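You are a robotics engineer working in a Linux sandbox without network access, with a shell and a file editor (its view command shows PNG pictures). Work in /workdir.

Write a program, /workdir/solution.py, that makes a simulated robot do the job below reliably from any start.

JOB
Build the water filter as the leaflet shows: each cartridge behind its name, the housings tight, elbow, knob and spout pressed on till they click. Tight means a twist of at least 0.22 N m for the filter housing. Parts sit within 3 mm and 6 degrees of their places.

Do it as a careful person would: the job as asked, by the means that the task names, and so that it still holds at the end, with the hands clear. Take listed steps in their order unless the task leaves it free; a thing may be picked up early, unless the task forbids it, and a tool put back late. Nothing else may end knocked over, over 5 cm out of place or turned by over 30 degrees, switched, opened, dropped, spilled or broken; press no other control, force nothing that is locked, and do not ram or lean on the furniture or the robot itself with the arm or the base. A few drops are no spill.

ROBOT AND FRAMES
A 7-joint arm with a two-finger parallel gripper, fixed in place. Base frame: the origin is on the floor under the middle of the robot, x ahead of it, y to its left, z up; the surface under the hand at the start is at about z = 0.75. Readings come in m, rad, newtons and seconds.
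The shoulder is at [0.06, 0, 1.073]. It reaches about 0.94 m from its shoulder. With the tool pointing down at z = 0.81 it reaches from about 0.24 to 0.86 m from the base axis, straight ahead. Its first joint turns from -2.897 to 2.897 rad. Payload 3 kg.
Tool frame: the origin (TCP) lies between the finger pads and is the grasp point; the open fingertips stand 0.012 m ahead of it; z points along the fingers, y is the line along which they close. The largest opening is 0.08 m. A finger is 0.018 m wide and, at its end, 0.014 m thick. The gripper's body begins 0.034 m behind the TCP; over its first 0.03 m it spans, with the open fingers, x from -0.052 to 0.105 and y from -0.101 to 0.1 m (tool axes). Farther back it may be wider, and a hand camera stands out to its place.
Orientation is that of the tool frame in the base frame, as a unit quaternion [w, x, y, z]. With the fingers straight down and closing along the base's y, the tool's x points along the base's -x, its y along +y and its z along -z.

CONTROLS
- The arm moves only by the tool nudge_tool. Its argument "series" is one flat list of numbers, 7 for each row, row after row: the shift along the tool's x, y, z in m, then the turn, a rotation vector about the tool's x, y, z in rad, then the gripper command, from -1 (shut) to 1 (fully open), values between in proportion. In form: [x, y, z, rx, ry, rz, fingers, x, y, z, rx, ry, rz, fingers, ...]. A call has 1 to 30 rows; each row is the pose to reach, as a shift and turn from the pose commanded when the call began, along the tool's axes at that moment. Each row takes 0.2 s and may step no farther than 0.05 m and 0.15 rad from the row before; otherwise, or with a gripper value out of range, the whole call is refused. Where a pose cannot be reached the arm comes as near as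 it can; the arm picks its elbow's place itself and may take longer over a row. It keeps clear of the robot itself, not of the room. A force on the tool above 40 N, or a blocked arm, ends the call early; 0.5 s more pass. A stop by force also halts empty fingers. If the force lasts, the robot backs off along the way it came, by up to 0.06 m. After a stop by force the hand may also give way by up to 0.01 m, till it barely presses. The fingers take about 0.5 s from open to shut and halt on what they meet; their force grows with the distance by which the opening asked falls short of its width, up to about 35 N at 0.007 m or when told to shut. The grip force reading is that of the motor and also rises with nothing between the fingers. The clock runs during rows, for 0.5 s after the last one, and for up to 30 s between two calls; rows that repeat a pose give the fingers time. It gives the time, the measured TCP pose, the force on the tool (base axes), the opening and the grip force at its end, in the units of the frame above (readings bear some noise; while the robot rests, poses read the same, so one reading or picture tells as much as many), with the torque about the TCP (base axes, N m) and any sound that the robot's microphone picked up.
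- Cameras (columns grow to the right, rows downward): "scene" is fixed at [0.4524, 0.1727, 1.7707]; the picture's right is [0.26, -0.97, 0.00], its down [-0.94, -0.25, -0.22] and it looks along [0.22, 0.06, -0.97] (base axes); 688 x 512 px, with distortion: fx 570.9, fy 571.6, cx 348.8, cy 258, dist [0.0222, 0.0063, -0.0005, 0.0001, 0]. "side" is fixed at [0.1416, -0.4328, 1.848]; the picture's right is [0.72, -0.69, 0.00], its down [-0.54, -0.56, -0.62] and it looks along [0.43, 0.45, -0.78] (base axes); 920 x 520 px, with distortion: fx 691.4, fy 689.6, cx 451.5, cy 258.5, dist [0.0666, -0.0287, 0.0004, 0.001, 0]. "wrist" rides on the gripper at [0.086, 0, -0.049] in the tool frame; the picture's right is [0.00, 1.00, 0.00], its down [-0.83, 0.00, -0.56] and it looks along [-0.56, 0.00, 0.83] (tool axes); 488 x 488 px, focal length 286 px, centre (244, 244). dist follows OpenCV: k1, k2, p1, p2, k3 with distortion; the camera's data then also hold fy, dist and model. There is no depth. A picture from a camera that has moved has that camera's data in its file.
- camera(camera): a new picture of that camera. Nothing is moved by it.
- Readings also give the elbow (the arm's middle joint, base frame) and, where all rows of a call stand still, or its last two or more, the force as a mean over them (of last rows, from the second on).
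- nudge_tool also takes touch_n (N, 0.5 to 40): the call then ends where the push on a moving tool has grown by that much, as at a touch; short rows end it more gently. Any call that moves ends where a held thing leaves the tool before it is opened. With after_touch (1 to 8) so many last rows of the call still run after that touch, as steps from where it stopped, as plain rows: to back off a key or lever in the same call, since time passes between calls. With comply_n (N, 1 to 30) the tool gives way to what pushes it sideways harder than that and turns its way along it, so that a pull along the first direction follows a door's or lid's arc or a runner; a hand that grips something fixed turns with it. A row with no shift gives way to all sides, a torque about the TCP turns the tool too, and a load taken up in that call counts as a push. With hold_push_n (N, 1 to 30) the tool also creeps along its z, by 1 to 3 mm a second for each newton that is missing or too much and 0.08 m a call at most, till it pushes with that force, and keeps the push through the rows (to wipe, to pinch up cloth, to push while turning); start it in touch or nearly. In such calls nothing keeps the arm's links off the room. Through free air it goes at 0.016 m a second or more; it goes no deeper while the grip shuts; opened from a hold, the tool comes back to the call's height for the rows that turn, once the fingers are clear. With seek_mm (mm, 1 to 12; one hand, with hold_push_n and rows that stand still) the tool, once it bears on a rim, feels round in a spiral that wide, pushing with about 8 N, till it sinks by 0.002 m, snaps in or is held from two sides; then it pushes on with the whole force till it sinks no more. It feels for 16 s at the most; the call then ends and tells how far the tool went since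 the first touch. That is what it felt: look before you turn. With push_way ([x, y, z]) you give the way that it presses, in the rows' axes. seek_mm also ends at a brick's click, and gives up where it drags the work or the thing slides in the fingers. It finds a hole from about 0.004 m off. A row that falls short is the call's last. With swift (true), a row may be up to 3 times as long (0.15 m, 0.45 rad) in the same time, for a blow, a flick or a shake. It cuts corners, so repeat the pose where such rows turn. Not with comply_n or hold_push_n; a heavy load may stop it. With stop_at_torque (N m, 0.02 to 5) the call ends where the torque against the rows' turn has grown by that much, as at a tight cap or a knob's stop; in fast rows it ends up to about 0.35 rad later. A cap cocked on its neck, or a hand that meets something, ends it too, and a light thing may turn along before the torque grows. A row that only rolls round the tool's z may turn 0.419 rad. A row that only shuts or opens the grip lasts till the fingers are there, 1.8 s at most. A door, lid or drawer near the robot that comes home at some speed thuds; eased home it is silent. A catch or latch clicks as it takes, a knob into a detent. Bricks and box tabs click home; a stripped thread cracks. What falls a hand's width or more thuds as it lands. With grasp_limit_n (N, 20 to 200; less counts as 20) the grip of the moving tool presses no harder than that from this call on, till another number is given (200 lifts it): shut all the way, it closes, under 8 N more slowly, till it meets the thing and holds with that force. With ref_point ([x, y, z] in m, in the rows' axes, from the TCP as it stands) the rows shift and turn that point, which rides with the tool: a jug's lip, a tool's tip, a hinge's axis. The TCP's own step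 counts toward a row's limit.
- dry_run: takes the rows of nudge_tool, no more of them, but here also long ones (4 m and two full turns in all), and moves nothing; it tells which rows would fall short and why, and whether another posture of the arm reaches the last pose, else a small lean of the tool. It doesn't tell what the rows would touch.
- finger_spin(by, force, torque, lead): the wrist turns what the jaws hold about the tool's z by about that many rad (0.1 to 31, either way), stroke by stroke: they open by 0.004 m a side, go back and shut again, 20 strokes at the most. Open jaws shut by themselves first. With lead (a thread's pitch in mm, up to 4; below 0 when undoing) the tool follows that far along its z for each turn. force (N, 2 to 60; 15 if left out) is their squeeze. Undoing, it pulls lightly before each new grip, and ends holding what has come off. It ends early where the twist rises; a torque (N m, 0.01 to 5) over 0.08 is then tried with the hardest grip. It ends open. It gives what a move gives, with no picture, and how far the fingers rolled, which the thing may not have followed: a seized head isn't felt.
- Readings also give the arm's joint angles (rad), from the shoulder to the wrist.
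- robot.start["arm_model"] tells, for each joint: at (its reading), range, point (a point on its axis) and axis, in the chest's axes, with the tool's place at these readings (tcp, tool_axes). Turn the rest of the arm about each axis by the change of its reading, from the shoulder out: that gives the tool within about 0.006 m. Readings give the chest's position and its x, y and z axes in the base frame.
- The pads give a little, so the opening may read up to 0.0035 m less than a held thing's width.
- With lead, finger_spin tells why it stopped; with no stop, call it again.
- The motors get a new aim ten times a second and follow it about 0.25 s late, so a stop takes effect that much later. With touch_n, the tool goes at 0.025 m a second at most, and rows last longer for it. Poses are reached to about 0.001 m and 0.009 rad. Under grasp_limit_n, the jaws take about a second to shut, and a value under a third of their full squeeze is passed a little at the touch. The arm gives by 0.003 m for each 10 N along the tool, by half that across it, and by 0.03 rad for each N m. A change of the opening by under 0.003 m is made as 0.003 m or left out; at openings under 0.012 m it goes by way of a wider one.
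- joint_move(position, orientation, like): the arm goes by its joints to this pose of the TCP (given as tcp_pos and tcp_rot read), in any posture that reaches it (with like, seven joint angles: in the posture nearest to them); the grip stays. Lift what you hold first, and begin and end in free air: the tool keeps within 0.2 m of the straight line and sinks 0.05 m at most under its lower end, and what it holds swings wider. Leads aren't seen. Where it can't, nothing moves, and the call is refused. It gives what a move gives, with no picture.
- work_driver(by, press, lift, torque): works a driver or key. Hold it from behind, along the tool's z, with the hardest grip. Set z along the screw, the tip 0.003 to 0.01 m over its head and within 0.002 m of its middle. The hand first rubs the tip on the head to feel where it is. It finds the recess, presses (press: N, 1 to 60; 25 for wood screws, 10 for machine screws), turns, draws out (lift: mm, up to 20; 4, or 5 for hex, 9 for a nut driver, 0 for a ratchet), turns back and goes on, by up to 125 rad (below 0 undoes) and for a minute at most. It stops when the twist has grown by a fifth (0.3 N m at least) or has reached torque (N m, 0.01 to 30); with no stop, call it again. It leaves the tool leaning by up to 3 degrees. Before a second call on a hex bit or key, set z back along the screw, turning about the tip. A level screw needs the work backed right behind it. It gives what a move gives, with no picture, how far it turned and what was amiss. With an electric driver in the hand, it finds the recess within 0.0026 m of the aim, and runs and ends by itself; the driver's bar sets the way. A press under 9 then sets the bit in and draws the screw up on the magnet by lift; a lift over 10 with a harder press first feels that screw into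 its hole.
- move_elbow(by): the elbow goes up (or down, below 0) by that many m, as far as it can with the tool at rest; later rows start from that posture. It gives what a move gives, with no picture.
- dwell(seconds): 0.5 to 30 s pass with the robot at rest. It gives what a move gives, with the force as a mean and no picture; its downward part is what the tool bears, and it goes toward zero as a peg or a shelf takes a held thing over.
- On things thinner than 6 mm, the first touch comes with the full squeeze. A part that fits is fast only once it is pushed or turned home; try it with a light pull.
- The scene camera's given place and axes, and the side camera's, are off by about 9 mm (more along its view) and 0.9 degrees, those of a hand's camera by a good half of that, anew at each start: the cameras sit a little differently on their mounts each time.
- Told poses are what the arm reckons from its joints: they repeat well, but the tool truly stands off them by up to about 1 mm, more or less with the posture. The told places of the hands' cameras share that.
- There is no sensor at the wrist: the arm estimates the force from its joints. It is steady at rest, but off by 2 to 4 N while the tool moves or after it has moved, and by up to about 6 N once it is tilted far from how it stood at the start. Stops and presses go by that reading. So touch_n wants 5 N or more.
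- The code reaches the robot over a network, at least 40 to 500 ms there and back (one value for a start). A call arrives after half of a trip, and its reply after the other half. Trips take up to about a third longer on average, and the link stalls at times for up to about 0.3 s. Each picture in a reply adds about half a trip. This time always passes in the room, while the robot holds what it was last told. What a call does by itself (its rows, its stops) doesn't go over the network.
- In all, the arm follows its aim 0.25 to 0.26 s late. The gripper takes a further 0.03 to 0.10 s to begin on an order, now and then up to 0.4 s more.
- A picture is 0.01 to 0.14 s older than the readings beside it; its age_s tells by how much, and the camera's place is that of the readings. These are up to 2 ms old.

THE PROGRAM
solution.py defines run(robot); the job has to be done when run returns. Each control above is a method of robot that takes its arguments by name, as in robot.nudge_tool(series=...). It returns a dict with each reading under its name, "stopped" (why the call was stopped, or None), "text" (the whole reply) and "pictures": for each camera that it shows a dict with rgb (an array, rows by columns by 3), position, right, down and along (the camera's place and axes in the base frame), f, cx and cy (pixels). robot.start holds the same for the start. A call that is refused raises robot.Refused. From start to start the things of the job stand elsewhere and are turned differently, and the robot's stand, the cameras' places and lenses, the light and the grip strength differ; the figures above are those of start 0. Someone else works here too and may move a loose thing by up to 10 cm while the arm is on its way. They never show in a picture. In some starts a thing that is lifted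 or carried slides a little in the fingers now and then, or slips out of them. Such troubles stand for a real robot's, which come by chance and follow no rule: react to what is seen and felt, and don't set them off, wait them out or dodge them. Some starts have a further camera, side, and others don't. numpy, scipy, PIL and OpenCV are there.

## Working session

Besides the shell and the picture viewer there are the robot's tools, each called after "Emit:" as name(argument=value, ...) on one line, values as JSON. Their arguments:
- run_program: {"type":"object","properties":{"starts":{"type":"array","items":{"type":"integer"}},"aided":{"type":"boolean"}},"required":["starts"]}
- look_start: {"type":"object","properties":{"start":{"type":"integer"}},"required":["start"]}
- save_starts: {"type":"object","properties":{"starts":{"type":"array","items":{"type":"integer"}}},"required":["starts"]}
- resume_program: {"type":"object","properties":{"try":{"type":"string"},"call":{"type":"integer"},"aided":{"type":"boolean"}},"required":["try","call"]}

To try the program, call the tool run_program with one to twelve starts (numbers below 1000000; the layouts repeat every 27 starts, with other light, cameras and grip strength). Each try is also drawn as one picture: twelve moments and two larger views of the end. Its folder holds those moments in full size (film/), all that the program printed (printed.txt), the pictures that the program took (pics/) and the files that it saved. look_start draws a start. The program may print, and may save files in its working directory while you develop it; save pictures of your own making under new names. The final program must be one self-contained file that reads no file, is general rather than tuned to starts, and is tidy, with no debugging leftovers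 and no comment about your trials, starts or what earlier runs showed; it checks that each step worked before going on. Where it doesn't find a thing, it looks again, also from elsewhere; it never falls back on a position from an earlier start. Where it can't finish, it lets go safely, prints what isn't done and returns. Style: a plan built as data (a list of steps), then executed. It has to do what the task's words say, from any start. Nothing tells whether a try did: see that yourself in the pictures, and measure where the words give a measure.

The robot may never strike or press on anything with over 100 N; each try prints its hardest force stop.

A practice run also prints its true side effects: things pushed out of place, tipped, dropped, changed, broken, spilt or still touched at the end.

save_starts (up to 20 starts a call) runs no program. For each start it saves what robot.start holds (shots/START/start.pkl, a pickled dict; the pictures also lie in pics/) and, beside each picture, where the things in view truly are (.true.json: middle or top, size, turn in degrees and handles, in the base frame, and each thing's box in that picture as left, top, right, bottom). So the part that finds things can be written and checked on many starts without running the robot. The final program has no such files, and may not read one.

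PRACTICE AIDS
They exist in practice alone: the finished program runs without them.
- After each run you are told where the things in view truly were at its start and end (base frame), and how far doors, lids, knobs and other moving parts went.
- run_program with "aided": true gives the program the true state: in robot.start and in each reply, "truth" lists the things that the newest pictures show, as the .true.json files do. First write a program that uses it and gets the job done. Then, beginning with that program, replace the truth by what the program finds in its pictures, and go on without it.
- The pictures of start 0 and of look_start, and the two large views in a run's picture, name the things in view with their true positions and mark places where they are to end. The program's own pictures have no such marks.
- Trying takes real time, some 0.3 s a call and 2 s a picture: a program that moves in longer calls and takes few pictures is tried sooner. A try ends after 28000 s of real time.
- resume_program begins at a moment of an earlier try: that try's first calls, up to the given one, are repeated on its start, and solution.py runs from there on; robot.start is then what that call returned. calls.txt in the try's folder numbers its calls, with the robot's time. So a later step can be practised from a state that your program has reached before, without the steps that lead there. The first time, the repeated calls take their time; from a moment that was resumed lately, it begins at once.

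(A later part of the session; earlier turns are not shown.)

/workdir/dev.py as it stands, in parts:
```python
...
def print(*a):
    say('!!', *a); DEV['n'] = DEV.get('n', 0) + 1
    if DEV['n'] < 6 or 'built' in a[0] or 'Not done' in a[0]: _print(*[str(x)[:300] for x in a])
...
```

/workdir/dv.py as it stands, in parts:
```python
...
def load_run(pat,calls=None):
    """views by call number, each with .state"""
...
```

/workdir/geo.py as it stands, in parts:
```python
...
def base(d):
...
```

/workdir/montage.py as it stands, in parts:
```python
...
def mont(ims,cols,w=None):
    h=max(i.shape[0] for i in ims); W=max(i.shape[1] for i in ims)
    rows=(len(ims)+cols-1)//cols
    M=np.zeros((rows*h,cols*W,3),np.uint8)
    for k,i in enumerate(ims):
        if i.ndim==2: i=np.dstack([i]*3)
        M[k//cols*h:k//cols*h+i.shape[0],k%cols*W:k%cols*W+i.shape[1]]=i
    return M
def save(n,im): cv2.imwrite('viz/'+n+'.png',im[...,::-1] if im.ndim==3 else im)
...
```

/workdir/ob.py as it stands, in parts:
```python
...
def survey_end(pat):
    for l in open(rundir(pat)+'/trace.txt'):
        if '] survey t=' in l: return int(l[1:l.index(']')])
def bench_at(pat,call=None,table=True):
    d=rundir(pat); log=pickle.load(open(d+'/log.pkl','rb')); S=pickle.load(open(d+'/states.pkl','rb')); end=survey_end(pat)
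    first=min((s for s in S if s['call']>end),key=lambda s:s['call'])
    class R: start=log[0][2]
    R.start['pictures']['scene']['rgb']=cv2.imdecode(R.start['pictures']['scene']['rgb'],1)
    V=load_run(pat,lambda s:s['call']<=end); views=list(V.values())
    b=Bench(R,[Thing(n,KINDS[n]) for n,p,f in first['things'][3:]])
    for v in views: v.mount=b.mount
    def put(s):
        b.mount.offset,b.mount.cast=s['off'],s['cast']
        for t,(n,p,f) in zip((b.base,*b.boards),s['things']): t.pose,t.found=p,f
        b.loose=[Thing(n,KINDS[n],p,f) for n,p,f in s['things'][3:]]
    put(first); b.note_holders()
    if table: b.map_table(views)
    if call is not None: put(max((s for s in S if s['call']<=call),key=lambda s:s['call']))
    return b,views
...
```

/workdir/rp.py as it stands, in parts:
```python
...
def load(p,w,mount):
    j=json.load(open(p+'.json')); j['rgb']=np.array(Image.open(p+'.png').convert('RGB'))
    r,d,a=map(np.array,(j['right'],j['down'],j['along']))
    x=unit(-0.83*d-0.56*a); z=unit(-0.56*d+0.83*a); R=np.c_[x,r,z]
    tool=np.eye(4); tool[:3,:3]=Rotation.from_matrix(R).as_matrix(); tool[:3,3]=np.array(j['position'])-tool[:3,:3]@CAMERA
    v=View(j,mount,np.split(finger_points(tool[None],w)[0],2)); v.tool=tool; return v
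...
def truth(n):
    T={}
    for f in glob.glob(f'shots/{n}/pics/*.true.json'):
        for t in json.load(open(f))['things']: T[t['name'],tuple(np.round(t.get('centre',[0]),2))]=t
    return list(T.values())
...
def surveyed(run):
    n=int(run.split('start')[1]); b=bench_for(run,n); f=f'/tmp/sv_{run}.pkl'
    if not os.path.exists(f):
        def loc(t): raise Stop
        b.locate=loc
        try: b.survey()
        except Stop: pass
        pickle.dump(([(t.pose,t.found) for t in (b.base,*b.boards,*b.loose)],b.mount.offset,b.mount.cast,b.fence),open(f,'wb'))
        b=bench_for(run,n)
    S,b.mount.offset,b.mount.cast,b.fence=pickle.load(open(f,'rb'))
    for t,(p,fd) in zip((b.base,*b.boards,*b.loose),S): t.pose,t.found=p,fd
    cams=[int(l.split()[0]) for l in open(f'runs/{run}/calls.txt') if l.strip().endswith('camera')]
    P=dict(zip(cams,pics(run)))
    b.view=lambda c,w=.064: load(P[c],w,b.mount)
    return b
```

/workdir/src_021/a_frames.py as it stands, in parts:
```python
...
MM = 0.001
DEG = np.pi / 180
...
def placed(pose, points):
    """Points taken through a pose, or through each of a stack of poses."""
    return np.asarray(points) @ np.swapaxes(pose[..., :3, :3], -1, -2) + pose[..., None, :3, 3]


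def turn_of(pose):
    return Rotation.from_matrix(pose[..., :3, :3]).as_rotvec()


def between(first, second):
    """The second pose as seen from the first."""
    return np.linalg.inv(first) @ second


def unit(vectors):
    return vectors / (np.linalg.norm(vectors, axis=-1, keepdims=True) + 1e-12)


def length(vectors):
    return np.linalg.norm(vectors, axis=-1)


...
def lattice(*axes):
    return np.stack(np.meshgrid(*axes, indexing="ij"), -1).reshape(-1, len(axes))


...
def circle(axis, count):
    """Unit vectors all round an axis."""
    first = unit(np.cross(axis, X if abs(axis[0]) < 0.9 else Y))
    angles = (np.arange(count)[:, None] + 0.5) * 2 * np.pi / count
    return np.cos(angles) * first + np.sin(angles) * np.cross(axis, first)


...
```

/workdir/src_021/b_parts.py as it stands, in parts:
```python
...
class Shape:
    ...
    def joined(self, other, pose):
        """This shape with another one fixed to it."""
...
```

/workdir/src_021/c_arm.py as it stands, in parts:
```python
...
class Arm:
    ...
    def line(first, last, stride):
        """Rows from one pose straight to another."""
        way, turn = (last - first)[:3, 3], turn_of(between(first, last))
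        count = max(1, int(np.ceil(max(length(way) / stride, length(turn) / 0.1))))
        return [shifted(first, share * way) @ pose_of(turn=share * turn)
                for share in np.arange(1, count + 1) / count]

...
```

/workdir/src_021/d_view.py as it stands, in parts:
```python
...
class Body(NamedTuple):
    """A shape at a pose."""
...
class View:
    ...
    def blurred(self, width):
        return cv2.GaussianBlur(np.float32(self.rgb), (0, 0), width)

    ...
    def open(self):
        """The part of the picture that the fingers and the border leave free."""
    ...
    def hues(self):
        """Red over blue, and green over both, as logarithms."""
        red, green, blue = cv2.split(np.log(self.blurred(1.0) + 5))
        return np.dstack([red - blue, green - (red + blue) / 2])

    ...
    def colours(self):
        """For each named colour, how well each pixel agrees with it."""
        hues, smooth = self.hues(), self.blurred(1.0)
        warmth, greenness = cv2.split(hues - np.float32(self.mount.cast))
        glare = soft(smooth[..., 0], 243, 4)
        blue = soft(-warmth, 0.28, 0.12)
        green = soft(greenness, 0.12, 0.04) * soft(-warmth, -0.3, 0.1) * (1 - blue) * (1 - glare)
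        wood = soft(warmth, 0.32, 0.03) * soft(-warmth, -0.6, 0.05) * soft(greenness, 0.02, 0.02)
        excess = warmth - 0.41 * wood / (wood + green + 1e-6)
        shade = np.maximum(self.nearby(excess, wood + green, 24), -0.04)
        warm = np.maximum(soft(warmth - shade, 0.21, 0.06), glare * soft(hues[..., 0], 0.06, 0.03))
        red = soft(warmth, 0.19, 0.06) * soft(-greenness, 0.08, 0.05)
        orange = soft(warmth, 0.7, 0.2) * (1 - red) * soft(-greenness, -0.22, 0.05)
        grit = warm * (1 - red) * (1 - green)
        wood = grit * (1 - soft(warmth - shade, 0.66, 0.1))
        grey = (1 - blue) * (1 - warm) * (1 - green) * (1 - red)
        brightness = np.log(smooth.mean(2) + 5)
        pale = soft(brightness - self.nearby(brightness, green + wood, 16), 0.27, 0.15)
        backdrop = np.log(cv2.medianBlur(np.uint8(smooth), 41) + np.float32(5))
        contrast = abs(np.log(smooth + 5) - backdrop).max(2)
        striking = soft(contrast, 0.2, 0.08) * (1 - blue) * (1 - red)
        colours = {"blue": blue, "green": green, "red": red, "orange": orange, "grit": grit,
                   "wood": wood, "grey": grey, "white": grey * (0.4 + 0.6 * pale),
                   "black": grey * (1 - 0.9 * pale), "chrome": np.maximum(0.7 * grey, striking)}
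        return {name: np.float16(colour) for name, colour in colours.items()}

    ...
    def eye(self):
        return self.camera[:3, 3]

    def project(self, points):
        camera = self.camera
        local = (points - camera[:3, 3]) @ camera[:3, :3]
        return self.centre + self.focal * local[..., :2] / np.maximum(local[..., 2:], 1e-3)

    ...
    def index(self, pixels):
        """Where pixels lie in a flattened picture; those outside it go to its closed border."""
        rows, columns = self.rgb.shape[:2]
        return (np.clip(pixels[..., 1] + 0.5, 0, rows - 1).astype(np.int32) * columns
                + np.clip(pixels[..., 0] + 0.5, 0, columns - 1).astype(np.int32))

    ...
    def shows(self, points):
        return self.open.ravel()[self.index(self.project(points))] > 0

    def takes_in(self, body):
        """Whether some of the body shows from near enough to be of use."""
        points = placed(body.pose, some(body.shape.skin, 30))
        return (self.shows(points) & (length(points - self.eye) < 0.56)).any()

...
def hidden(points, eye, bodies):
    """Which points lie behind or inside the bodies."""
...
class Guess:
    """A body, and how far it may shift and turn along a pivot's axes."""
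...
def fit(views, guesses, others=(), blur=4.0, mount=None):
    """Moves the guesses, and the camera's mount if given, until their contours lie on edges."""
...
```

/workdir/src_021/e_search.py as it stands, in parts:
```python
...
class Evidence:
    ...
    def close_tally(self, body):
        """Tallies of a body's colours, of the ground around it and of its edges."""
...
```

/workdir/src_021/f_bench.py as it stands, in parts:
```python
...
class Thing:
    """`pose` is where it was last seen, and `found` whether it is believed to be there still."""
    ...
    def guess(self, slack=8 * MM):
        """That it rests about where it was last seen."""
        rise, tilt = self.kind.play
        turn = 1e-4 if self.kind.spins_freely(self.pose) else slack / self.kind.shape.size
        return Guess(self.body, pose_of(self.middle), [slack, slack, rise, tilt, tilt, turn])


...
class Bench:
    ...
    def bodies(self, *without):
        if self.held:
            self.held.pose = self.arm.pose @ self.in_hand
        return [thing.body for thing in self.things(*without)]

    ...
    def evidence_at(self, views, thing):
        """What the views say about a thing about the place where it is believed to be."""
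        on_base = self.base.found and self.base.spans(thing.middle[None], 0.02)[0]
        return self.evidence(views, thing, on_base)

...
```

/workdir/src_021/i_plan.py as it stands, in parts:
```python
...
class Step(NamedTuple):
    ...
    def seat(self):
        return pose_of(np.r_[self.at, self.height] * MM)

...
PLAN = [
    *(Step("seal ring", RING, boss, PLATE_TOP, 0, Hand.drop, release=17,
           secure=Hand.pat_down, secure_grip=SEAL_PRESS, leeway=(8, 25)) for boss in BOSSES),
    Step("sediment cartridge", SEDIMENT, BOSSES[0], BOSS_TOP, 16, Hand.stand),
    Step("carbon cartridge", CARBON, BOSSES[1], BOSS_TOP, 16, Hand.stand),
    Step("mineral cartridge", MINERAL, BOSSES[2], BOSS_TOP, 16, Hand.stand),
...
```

View /workdir/viz/m.png

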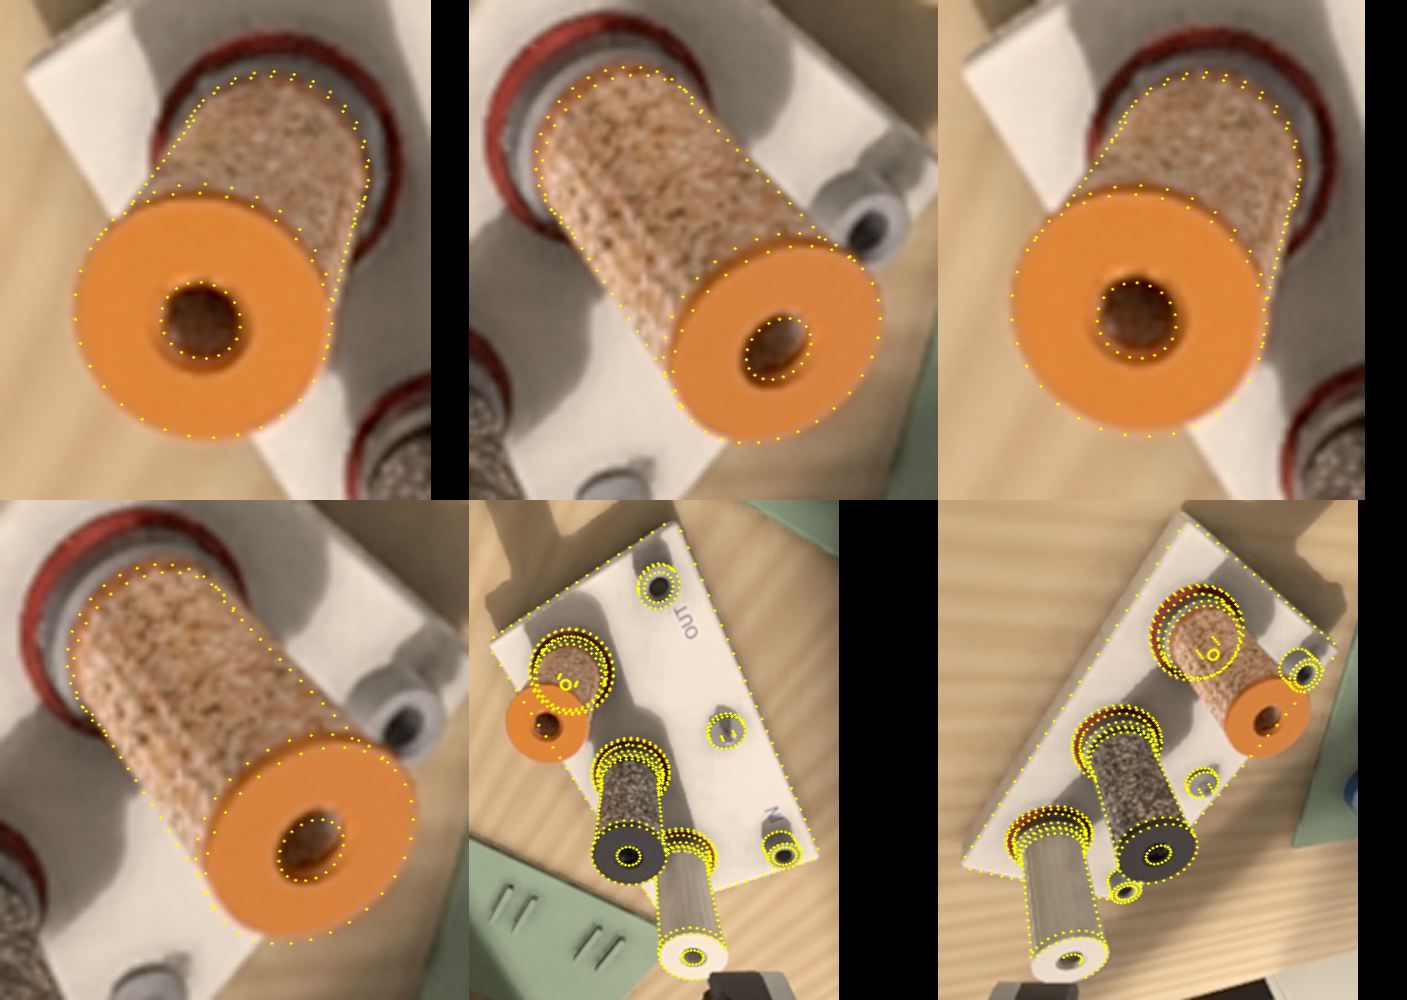

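```bash
cd /workdir && export OMP_NUM_THREADS=1 && cat > t43.py <<'E'
# colour samples of true parts, per view, from the survey and the last pictures of clean runs
from rp import *
def samples(run,c,v,body,others,name,R):
    if not v.takes_in(body): return
    shape,pose=body; coat=placed(pose,shape.coat); eye=v.eye
    ok=v.shows(coat)&~hidden(coat+2*MM*unit(eye-coat),eye,[body,*others])&(length(coat-eye)<.5)
    if ok.sum()<15: return
    ix=v.index(v.project(coat[ok])); names=shape.coat_colour[ok]
    h=(v.hues()-v.mount.cast).reshape(-1,2)[ix]; rgb=v.blurred(1.).reshape(-1,3)[ix]
    sc=np.array([float(v.colours[n].ravel()[i]) for n,i in zip(names,ix)])
    R.append(dict(run=run,call=c,name=name,names=names,h=h,rgb=rgb,sc=sc,pose=pose,off=v.mount.offset,cast=v.mount.cast))
R=[]
for run in sys.argv[2:]:
    b=surveyed(run); cams=[int(l.split()[0]) for l in open(f'runs/{run}/calls.txt') if l.strip().endswith('camera')]
    for c in cams[:13]:
        v=b.view(c,.08)
        for t in b.loose:
            if t.found: samples(run,c,v,t.body,b.bodies(t),t.name,R)
        for u in truth(int(run.split('start')[1])):
            if 'napkin' in u['name']:
                p=np.array(u['centre'])+lattice(np.arange(-2,3)*.008,np.arange(-2,3)*.008,[0]); ok=v.shows(p)&~hidden(p,v.eye,b.bodies())
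                if ok.sum()>15 and length(p[0]-v.eye)<.6:
                    ix=v.index(v.project(p[ok])); R.append(dict(run=run,call=c,name='napkin',names=np.full(len(ix),'napkin'),h=(v.hues()-v.mount.cast).reshape(-1,2)[ix],rgb=v.blurred(1.).reshape(-1,3)[ix],sc=np.float32(v.colours['orange']).ravel()[ix]))
    print(run,b.mount.cast,flush=True)
pickle.dump(R,open(sys.argv[1],'wb'))
E
A=$(ls runs | grep -E '^0(19|20|23)' | awk 'NR%2==0'); B=$(ls runs | grep -E '^0(19|20|23)' | awk 'NR%2==1')
(python3 t43.py /tmp/ca.pkl $A > o1.txt 2>&1 & python3 t43.py /tmp/cb.pkl $B > o2.txt 2>&1; wait); cat o1.txt o2.txt
```

```text
Still running in the background as job /tmp/bash_jobs.1000/6093d66c6ea8 (pid 17868).
```

```bash
cd /workdir && export OMP_NUM_THREADS=1 && cat o1.txt o2.txt | sort | tr '\n' ';' ; echo; cat > t44.py <<'E'
import pickle,numpy as np,matplotlib
matplotlib.use('Agg'); import matplotlib.pyplot as plt
np.set_printoptions(precision=2,suppress=True,linewidth=170)
R=pickle.load(open('/tmp/ca.pkl','rb'))+pickle.load(open('/tmp/cb.pkl','rb'))
K=sorted({(r['name'],n) for r in R for n in set(r['names'])})
fig,ax=plt.subplots(figsize=(14,9))
for k in K:
    rows=[(r['run'],r['sc'][r['names']==k[1]].mean(),np.median(r['h'][r['names']==k[1]],0)) for r in R if r['name']==k[0] and (r['names']==k[1]).sum()>8]
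    if not rows: continue
    s=np.array([x[1] for x in rows]); H=np.array([x[2] for x in rows])
    per={}
    for run,v,_ in rows: per.setdefault(run,[]).append(v)
    worst=sorted((round(np.mean(v),2),r[4:]) for r,v in per.items())[:3]
    print(k,len(s),np.percentile(s,[0,2,10,50,90]),worst)
    if k[1] in('orange','grit','napkin','red','white','black'): ax.scatter(*H.T,s=14,label=' '.join(k))
ax.legend(); ax.grid(); ax.set_xlabel('warmth'); ax.set_ylabel('greenness'); fig.savefig('viz/m.png',dpi=80)
E
python3 t44.py
```

```text
019_start101 [-0.114 -0.042];019_start58 [-0.06  -0.056];019_start66 [-0.033 -0.038];019_start70 [ 0.057 -0.028];019_start76 [ 0.046 -0.03 ];019_start79 [ 0.025 -0.005];019_start83 [-0.02  -0.025];019_start84 [ 0.026 -0.012];019_start88 [-0.007 -0.027];020_start100 [ 0.133 -0.014];020_start102 [-0.09  -0.041];020_start105 [ 0.047 -0.04 ];020_start107 [ 0.034 -0.006];020_start82 [ 0.107 -0.029];020_start92 [0.052 0.009];020_start96 [-0.068 -0.033];020_start98 [ 0.065 -0.018];020_start99 [ 0.151 -0.016];023_start108 [0.052 0.003];023_start109 [ 0.169 -0.008];023_start110 [-0.077 -0.05 ];023_start111 [-0.038 -0.049];023_start112 [-0.101 -0.003];023_start113 [ 0.068 -0.03 ];023_start114 [-0.12  -0.028];023_start115 [ 0.133 -0.016];023_start116 [-0.055 -0.033];Traceback (most recent call last):
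  File "/workdir/t44.py", line 1, in <module>
    import pickle,numpy as np,matplotlib
ModuleNotFoundError: No module named 'matplotlib'
```

```bash
cd /workdir && export OMP_NUM_THREADS=1 && cat > t44.py <<'E'
import pickle,numpy as np,cv2
np.set_printoptions(precision=2,suppress=True,linewidth=170)
R=pickle.load(open('/tmp/ca.pkl','rb'))+pickle.load(open('/tmp/cb.pkl','rb'))
K=sorted({(r['name'],str(n)) for r in R for n in set(r['names'])})
im=np.full((800,1400,3),255,np.uint8); f=lambda w,g:(int(250+w*380),int(450-g*480))
for w in np.arange(-.5,3.1,.25): cv2.line(im,f(w,-.7),f(w,.9),(220,)*3); cv2.putText(im,'%.2f'%w,f(w,-.7),0,.4,(0,0,0))
for g in np.arange(-.6,.9,.1): cv2.line(im,f(-.6,g),f(3,g),(220,)*3); cv2.putText(im,'%.1f'%g,f(-.64,g),0,.4,(0,0,0))
COL=dict(orange=(0,128,255),grit=(200,0,200),napkin=(0,190,190),red=(0,0,220),white=(200,160,0),black=(0,0,0))
for k in K:
    rows=[(r['run'],r['sc'][r['names']==k[1]].mean(),np.median(r['h'][r['names']==k[1]],0)) for r in R if r['name']==k[0] and (r['names']==k[1]).sum()>8]
    if not rows: continue
    s=np.array([x[1] for x in rows]); H=np.array([x[2] for x in rows])
    per={}
    for run,v,_ in rows: per.setdefault(run,[]).append(v)
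    worst=sorted((round(float(np.mean(v)),2),r[9:]) for r,v in per.items())[:4]
    print(k,len(s),np.percentile(s,[0,2,10,50,90]),worst)
    if k[1] in COL:
        for h in H: cv2.circle(im,f(*h),3,COL[k[1]],-1)
cv2.imwrite('viz/m.png',im)
E
python3 t44.py
```

```text
('carbon cartridge', 'black') 142 [0.47 0.51 0.62 0.73 0.83] [(0.62, '84'), (0.65, '113'), (0.67, '114'), (0.68, '105')]
('elbow', 'blue') 32 [0.45 0.45 0.53 0.69 0.9 ] [(0.51, '66'), (0.53, '96'), (0.54, '76'), (0.56, '98')]
('elbow', 'white') 110 [0.43 0.47 0.59 0.73 0.83] [(0.58, '100'), (0.59, '70'), (0.65, '114'), (0.66, '101')]
('housing', 'blue') 624 [0.55 0.74 0.84 0.91 0.97] [(0.82, '70'), (0.83, '109'), (0.86, '114'), (0.87, '99')]
('knob', 'blue') 121 [0.83 0.85 0.9  0.95 0.98] [(0.9, '108'), (0.91, '109'), (0.91, '92'), (0.92, '111')]
('mineral cartridge', 'grit') 138 [0.95 0.95 0.97 0.98 0.98] [(0.96, '70'), (0.96, '92'), (0.96, '99'), (0.97, '107')]
('mineral cartridge', 'orange') 135 [0.45 0.58 0.63 0.75 0.94] [(0.68, '96'), (0.69, '102'), (0.69, '70'), (0.71, '99')]
('napkin', 'napkin') 10 [0.27 0.27 0.28 0.47 0.56] [(0.38, '113'), (0.41, '105'), (0.45, '96'), (0.47, '58')]
('seal ring', 'red') 612 [0.54 0.7  0.83 0.95 0.99] [(0.85, '114'), (0.86, '96'), (0.87, '109'), (0.88, '100')]
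('sediment cartridge', 'white') 147 [0.58 0.7  0.76 0.88 0.93] [(0.75, '96'), (0.81, '98'), (0.82, '112'), (0.83, '102')]
('spout', 'chrome') 124 [0.45 0.46 0.52 0.64 0.79] [(0.54, '111'), (0.54, '84'), (0.57, '110'), (0.57, '112')]
('spout', 'grey') 128 [0.08 0.16 0.45 0.6  0.78] [(0.47, '114'), (0.47, '92'), (0.51, '112'), (0.51, '116')]
```

View /workdir/viz/m.png

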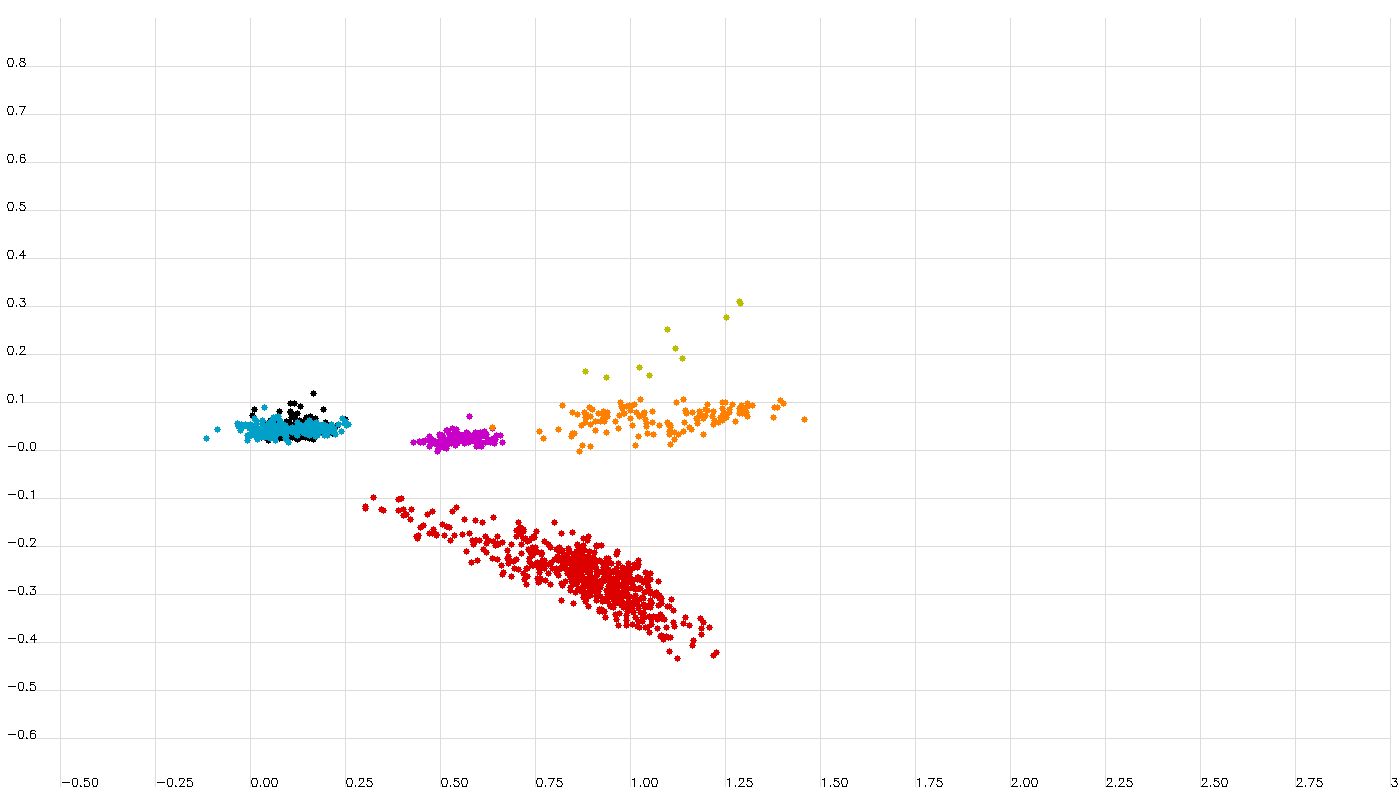

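```bash
cd /workdir && export OMP_NUM_THREADS=1 && cat >> t42.py <<'E'
ims=[]
for c in (282,288,300):
    v=b.view(c); th.pose=p; e=b.evidence_at([v],th)[0]; T=e.close_tally(th.body)
    print(c,[[round(float(np.ravel(x)[0]),1) for x in t] for t in T])
    ims+=[v.rgb,np.uint8(v.rgb*e.free.reshape(488,488,1)),np.uint8(255*np.dstack([v.colours['orange'],v.colours['grit'],v.colours['red']]).astype(float))]
save('m',mont(ims,3))
E
python3 t42.py | tail -3
```

```text
282 [[8.7, 13.0, 120.0], [39.7, 41.0, 92.0], [40.0, 46.0, 125.0]]
288 [[15.7, 22.0, 119.0], [41.4, 42.0, 95.0], [47.4, 56.0, 126.0]]
300 [[60.6, 66.0, 131.0], [52.8, 54.0, 97.0], [61.8, 87.0, 132.0]]
```

View /workdir/viz/m.png

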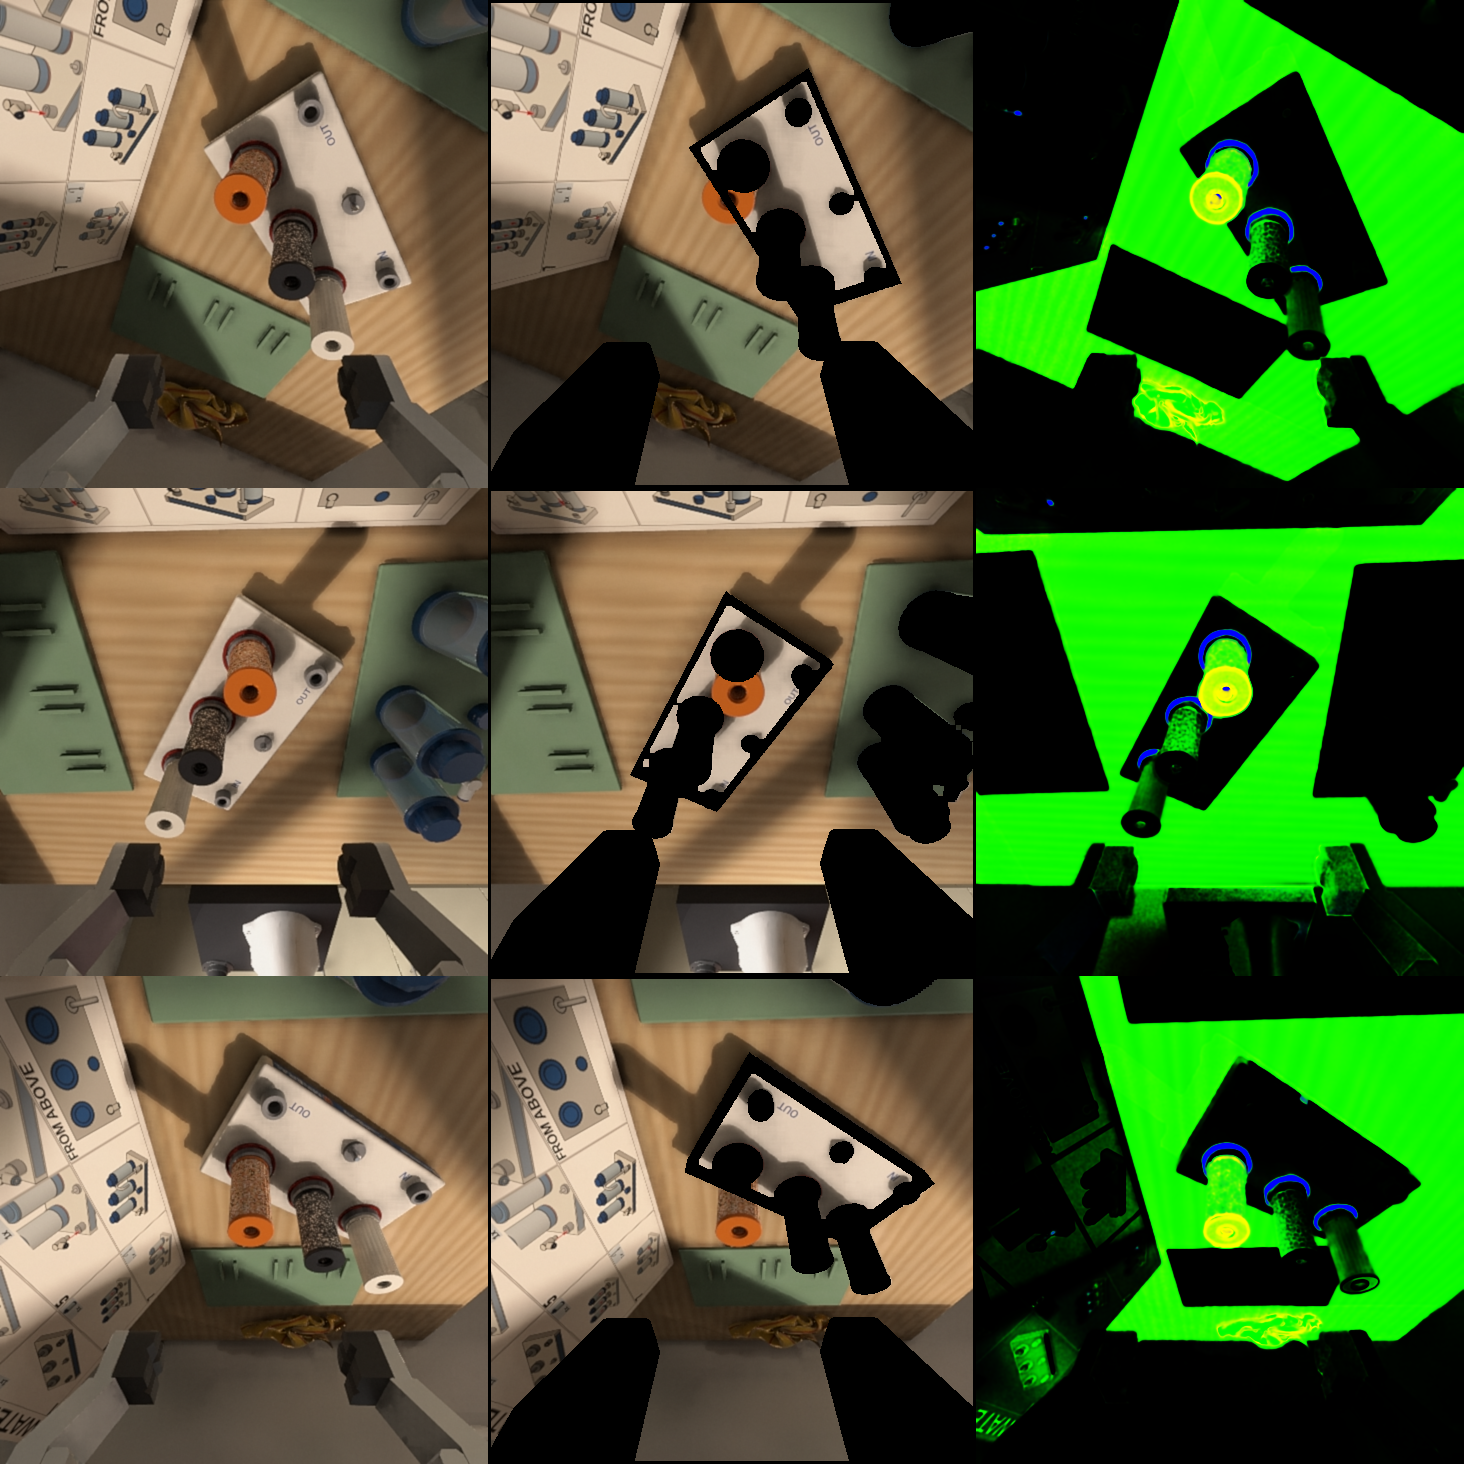

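```bash
cd /workdir && export OMP_NUM_THREADS=1 && cat > t45.py <<'E'
from ob import *
import re
def seatfit(b,th,seat,views):
    doubt=[1.5*MM,1.5*MM,th.kind.rise,1.5*DEG,1.5*DEG,4*DEG]
    poses=b.base.pose@seat@np.array([np.eye(4),*th.kind.faults[:2]])
    G=[Guess(Body(th.kind.shape,p),p,doubt) for p in poses]
    for g in G: fit(views,[g],b.others)
    g=max(G,key=lambda g:g.support+.01*(g is G[0]))
    sc=[]
    for v in views:
        shape,pose=g.body; coat=placed(pose,shape.coat); ok=v.shows(coat)&~hidden(coat+2*MM*unit(v.eye-coat),v.eye,[g.body,*b.others])
        sc+=[float(v.colours[n].ravel()[i]) for n,i in zip(shape.coat_colour[ok],v.index(v.project(coat[ok])))]
    off=between(b.base.pose@seat,g.pose)
    return g.support,np.mean(sc) if sc else 0,length(off[:2,3])*1000,off[2,3]*1000,np.degrees(np.arccos(min(off[2,2],1)) if th.kind.round else length(turn_of(off)))
class B: pass
R=[]
for d in sorted(sum((glob.glob('runs/'+p) for p in sys.argv[2:]),[])):
    pat=d[5:]
    if not os.path.exists(d+'/states.pkl'): continue
    C=[s['call'] for s in pickle.load(open(d+'/states.pkl','rb'))]
    I=[int(m[1]) for l in open(d+'/trace.txt') for m in [re.match(r'\[(\d+)\] +inspect',l)] if m]
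    I=[(C[C.index(c)-1],c) for c in I]; V=load_run(pat,[c for p in I for c in p])
    for pair in I:
        views=[V[c] for c in pair]; T=views[1].things; k=15-len(T); b=B(); b.base=copy.copy(T[0])
        for st in PLAN[:k]: b.base.kind=replace(b.base.kind,shape=b.base.kind.shape.joined(st.kind.shape,st.seat))
        cur=next(t for t in T[3:] if t.name==PLAN[k].name)
        rest=[t.body for t in T[1:] if t.found and t is not cur]
        g=b.base.guess(); fit(views,[g],rest+[cur.body]); b.base.pose=g.pose
        b.others=[b.base.body,*rest]
        for vs in (views,views[:1]): R.append((pat,pair,PLAN[k].name,'on',len(vs),*seatfit(b,cur,PLAN[k].seat,vs)))
        b.others.append(Body(cur.kind.shape,b.base.pose@PLAN[k].seat))
        for j in {0:(1,3),1:(2,4),2:(5,),3:(6,9),4:(7,10),5:(8,11),6:(9,),7:(10,),8:(11,),9:(10,),10:(11,),11:()}[k]:
            for vs in (views,views[:1]): R.append((pat,pair,PLAN[j].name,'off',len(vs),*seatfit(b,Thing('',PLAN[j].kind),PLAN[j].seat,vs)))
pickle.dump(R,open(sys.argv[1],'wb'))
E
(timeout 570 python3 t45.py /tmp/sa.pkl '019*' '018*' > o1.txt 2>&1 & timeout 570 python3 t45.py /tmp/sb.pkl '017*' '016*' > o2.txt 2>&1; wait); cat o1.txt o2.txt; cat > t46.py <<'E'
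import pickle,numpy as np
np.set_printoptions(precision=2,suppress=True,linewidth=170)
R=pickle.load(open('/tmp/sa.pkl','rb'))+pickle.load(open('/tmp/sb.pkl','rb'))
for n in dict.fromkeys(r[2] for r in R):
  for nv in (2,1):
    for s in ('on','off'):
        A=np.array([r[5:] for r in R if r[2]==n and r[3]==s and r[4]==nv]); q=[0,5,50] if s=='on' else [50,95,100]
        print(n[:9],nv,s,len(A),'sup',np.percentile(A[:,0],q),'col',np.percentile(A[:,1],q),'prod',np.percentile(A[:,0]*A[:,1],q),*(('aside',np.percentile(A[:,2],[50,95,100]),'above',np.percentile(A[:,3],[50,95,100]),'ang',np.percentile(A[:,4],[50,95,100])) if s=='on' and nv==2 else ()))
E
python3 t46.py
```

```text
seal ring 2 on 186 sup [0.31 0.39 0.76] col [0.  0.  0.9] prod [0.  0.  0.7] aside [0.61 1.74 5.27] above [-0.29  6.2   6.99] ang [ 0.96 14.8  16.83]
seal ring 2 off 136 sup [0.38 0.44 0.48] col [0. 0. 0.] prod [0. 0. 0.]
seal ring 1 on 186 sup [0.34 0.4  0.82] col [0.  0.  0.9] prod [0.   0.   0.75]
seal ring 1 off 136 sup [0.4  0.51 0.6 ] col [0. 0. 0.] prod [0. 0. 0.]
sediment  2 on 21 sup [0.52 0.53 0.62] col [0.47 0.48 0.66] prod [0.26 0.28 0.41] aside [0.95 2.23 2.76] above [-0.98 -0.29  0.05] ang [0.92 1.44 1.79]
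sediment  2 off 73 sup [0.27 0.34 0.37] col [0.38 0.63 0.68] prod [0.1  0.18 0.24]
sediment  1 on 21 sup [0.56 0.57 0.69] col [0.39 0.39 0.66] prod [0.25 0.27 0.45]
sediment  1 off 73 sup [0.3  0.43 0.49] col [0.32 0.59 0.71] prod [0.1  0.23 0.27]
carbon ca 2 on 20 sup [0.67 0.71 0.77] col [0.61 0.63 0.77] prod [0.45 0.48 0.61] aside [1.09 1.73 2.27] above [-1.29 -0.13 -0.09] ang [0.58 1.22 1.37]
carbon ca 2 off 63 sup [0.29 0.36 0.37] col [0.53 0.66 0.67] prod [0.15 0.2  0.2 ]
carbon ca 1 on 20 sup [0.72 0.73 0.81] col [0.6  0.66 0.84] prod [0.49 0.5  0.67]
carbon ca 1 off 63 sup [0.32 0.44 0.47] col [0.51 0.76 0.83] prod [0.16 0.26 0.36]
mineral c 2 on 20 sup [0.64 0.67 0.73] col [0.8  0.8  0.88] prod [0.56 0.57 0.65] aside [0.91 1.84 2.06] above [-0.53  0.05  0.11] ang [0.48 1.18 1.49]
mineral c 2 off 50 sup [0.28 0.35 0.37] col [0.18 0.27 0.29] prod [0.05 0.08 0.09]
mineral c 1 on 20 sup [0.64 0.68 0.79] col [0.65 0.65 0.86] prod [0.52 0.52 0.66]
mineral c 1 off 50 sup [0.38 0.47 0.49] col [0.   0.   0.09] prod [0.   0.   0.02]
housing 2 on 60 sup [0.58 0.59 0.71] col [0.66 0.71 0.82] prod [0.43 0.45 0.56] aside [0.57 1.1  1.94] above [0.3  1.16 1.93] ang [0.27 0.61 0.85]
housing 2 off 61 sup [0.33 0.41 0.42] col [0.   0.02 0.06] prod [0.   0.01 0.02]
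housing 1 on 60 sup [0.64 0.65 0.76] col [0.64 0.66 0.98] prod [0.42 0.46 0.73]
housing 1 off 61 sup [0.4  0.5  0.54] col [0.   0.02 0.03] prod [0.   0.01 0.01]
elbow 2 on 20 sup [0.6  0.65 0.76] col [0.48 0.57 0.77] prod [0.29 0.39 0.57] aside [0.55 0.89 1.16] above [-0.7  -0.26 -0.07] ang [1.09 2.18 2.38]
elbow 2 off 41 sup [0.36 0.47 0.48] col [0.38 0.55 0.71] prod [0.15 0.22 0.27]
elbow 1 on 20 sup [0.65 0.66 0.77] col [0.51 0.54 0.75] prod [0.34 0.36 0.59]
elbow 1 off 41 sup [0.38 0.53 0.91] col [0.35 0.64 0.7 ] prod [0.12 0.31 0.32]
knob 2 on 19 sup [0.66 0.69 0.78] col [0.73 0.75 0.81] prod [0.5  0.51 0.64] aside [0.26 0.52 0.54] above [-0.53 -0.2  -0.1 ] ang [0.93 1.55 1.77]
knob 2 off 60 sup [0.35 0.48 0.53] col [0.01 0.03 0.04] prod [0.   0.01 0.01]
knob 1 on 19 sup [0.76 0.76 0.84] col [0.72 0.74 0.82] prod [0.55 0.57 0.67]
knob 1 off 60 sup [0.4  0.51 0.57] col [0.01 0.05 0.1 ] prod [0.   0.02 0.05]
spout 2 on 17 sup [0.57 0.58 0.71] col [0.71 0.72 0.79] prod [0.45 0.45 0.55] aside [0.56 1.21 1.4 ] above [-1.47 -0.88 -0.76] ang [0.6  3.31 4.63]
spout 2 off 59 sup [0.27 0.34 0.37] col [0.46 0.69 0.76] prod [0.12 0.2  0.24]
spout 1 on 17 sup [0.58 0.59 0.73] col [0.72 0.72 0.81] prod [0.44 0.48 0.56]
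spout 1 off 59 sup [0.28 0.43 0.62] col [0.47 0.7  0.99] prod [0.12 0.25 0.56]
```

```bash
cd /workdir && cat >> t46.py <<'E'
print()
for r in R:
    if r[2]=='seal ring' and r[3]=='on' and r[4]==2 and (r[5]<.62 or r[6]<.7): print(r[0],r[1],np.array(r[5:]))
E
python3 t46.py | sed -n '34,$p'
```

```text
016_start0 (109, 112) [ 0.45  0.    1.64  5.61 16.18]
016_start0 (151, 155) [ 0.43  0.    0.28 -0.28  0.81]
016_start10 (132, 135) [ 0.33  0.    1.11 -0.4   1.43]
016_start10 (171, 173) [ 0.33  0.    1.41 -0.28  2.13]
016_start13 (127, 131) [ 0.38  0.    0.68 -0.99  1.46]
016_start13 (167, 170) [ 0.31  0.    4.31 -0.63  2.21]
016_start14 (167, 170) [ 0.42  0.    0.41  5.63 16.05]
016_start14 (208, 211) [0.43 0.   1.77 0.26 1.59]
016_start14 (232, 235) [ 0.4   0.    0.15  5.34 16.08]
016_start14 (348, 351) [ 0.43  0.    0.7  -0.3   0.81]
016_start14 (377, 379) [ 0.41  0.    0.65 -0.42  0.34]
016_start14 (405, 407) [ 0.4   0.    0.44 -0.37  0.35]
016_start14 (442, 444) [ 0.4   0.    0.81 -0.42  0.7 ]
016_start14 (466, 469) [ 0.42  0.    0.94 -0.29  1.11]
016_start14 (492, 494) [ 0.41  0.    0.63  6.72 15.65]
016_start14 (520, 522) [ 0.41  0.    0.75 -0.39  0.56]
016_start16 (75, 78) [ 0.42  0.    1.49  5.74 16.83]
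016_start16 (109, 113) [ 0.4   0.    1.22 -0.62  1.28]
016_start16 (208, 211) [ 0.47  0.    0.34  6.5  16.13]
016_start16 (234, 237) [ 0.46  0.    0.38 -0.97  0.55]
016_start16 (261, 265) [ 0.45  0.    0.51 -0.87  1.42]
016_start2 (156, 159) [ 0.37  0.    2.96 -0.77  2.96]
016_start2 (195, 199) [ 0.47  0.    1.51 -0.3   0.67]
016_start2 (225, 229) [0.44 0.   1.54 0.04 3.29]
016_start20 (203, 206) [ 0.44  0.    0.67  5.1  13.15]
016_start20 (282, 286) [ 0.35  0.    1.46 -1.75  0.96]
016_start20 (321, 325) [ 0.47  0.    0.38  5.85 15.43]
016_start20 (349, 352) [ 0.41  0.    0.72 -0.57  0.67]
016_start20 (385, 388) [ 0.39  0.    1.07 -0.11  0.08]
016_start20 (412, 416) [ 0.41  0.    0.98 -0.05  0.92]
016_start20 (451, 454) [ 0.42  0.    0.91 -0.19  1.58]
016_start20 (483, 487) [ 0.42  0.    0.9  -0.68  0.64]
016_start20 (520, 523) [ 0.47  0.    5.27  6.91 14.87]
016_start20 (548, 551) [ 0.39  0.    0.82  5.75 13.45]
016_start20 (586, 590) [ 0.43  0.    1.04 -0.63  1.5 ]
016_start20 (626, 630) [0.4  0.   3.99 0.25 1.87]
016_start20 (662, 665) [ 0.39  0.    4.07 -0.22  2.35]
016_start20 (698, 702) [ 0.4   0.    5.05 -0.68  1.03]
016_start7 (170, 172) [ 0.41  0.    5.01  6.06 15.91]
016_start8 (100, 104) [ 0.38  0.    0.6  -0.56  0.58]
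016_start8 (147, 150) [ 0.43  0.    0.36 -0.19  0.55]
016_start8 (182, 185) [ 0.4   0.    1.17  6.23 14.58]
016_start8 (208, 212) [ 0.42  0.    0.89  6.06 14.25]
```

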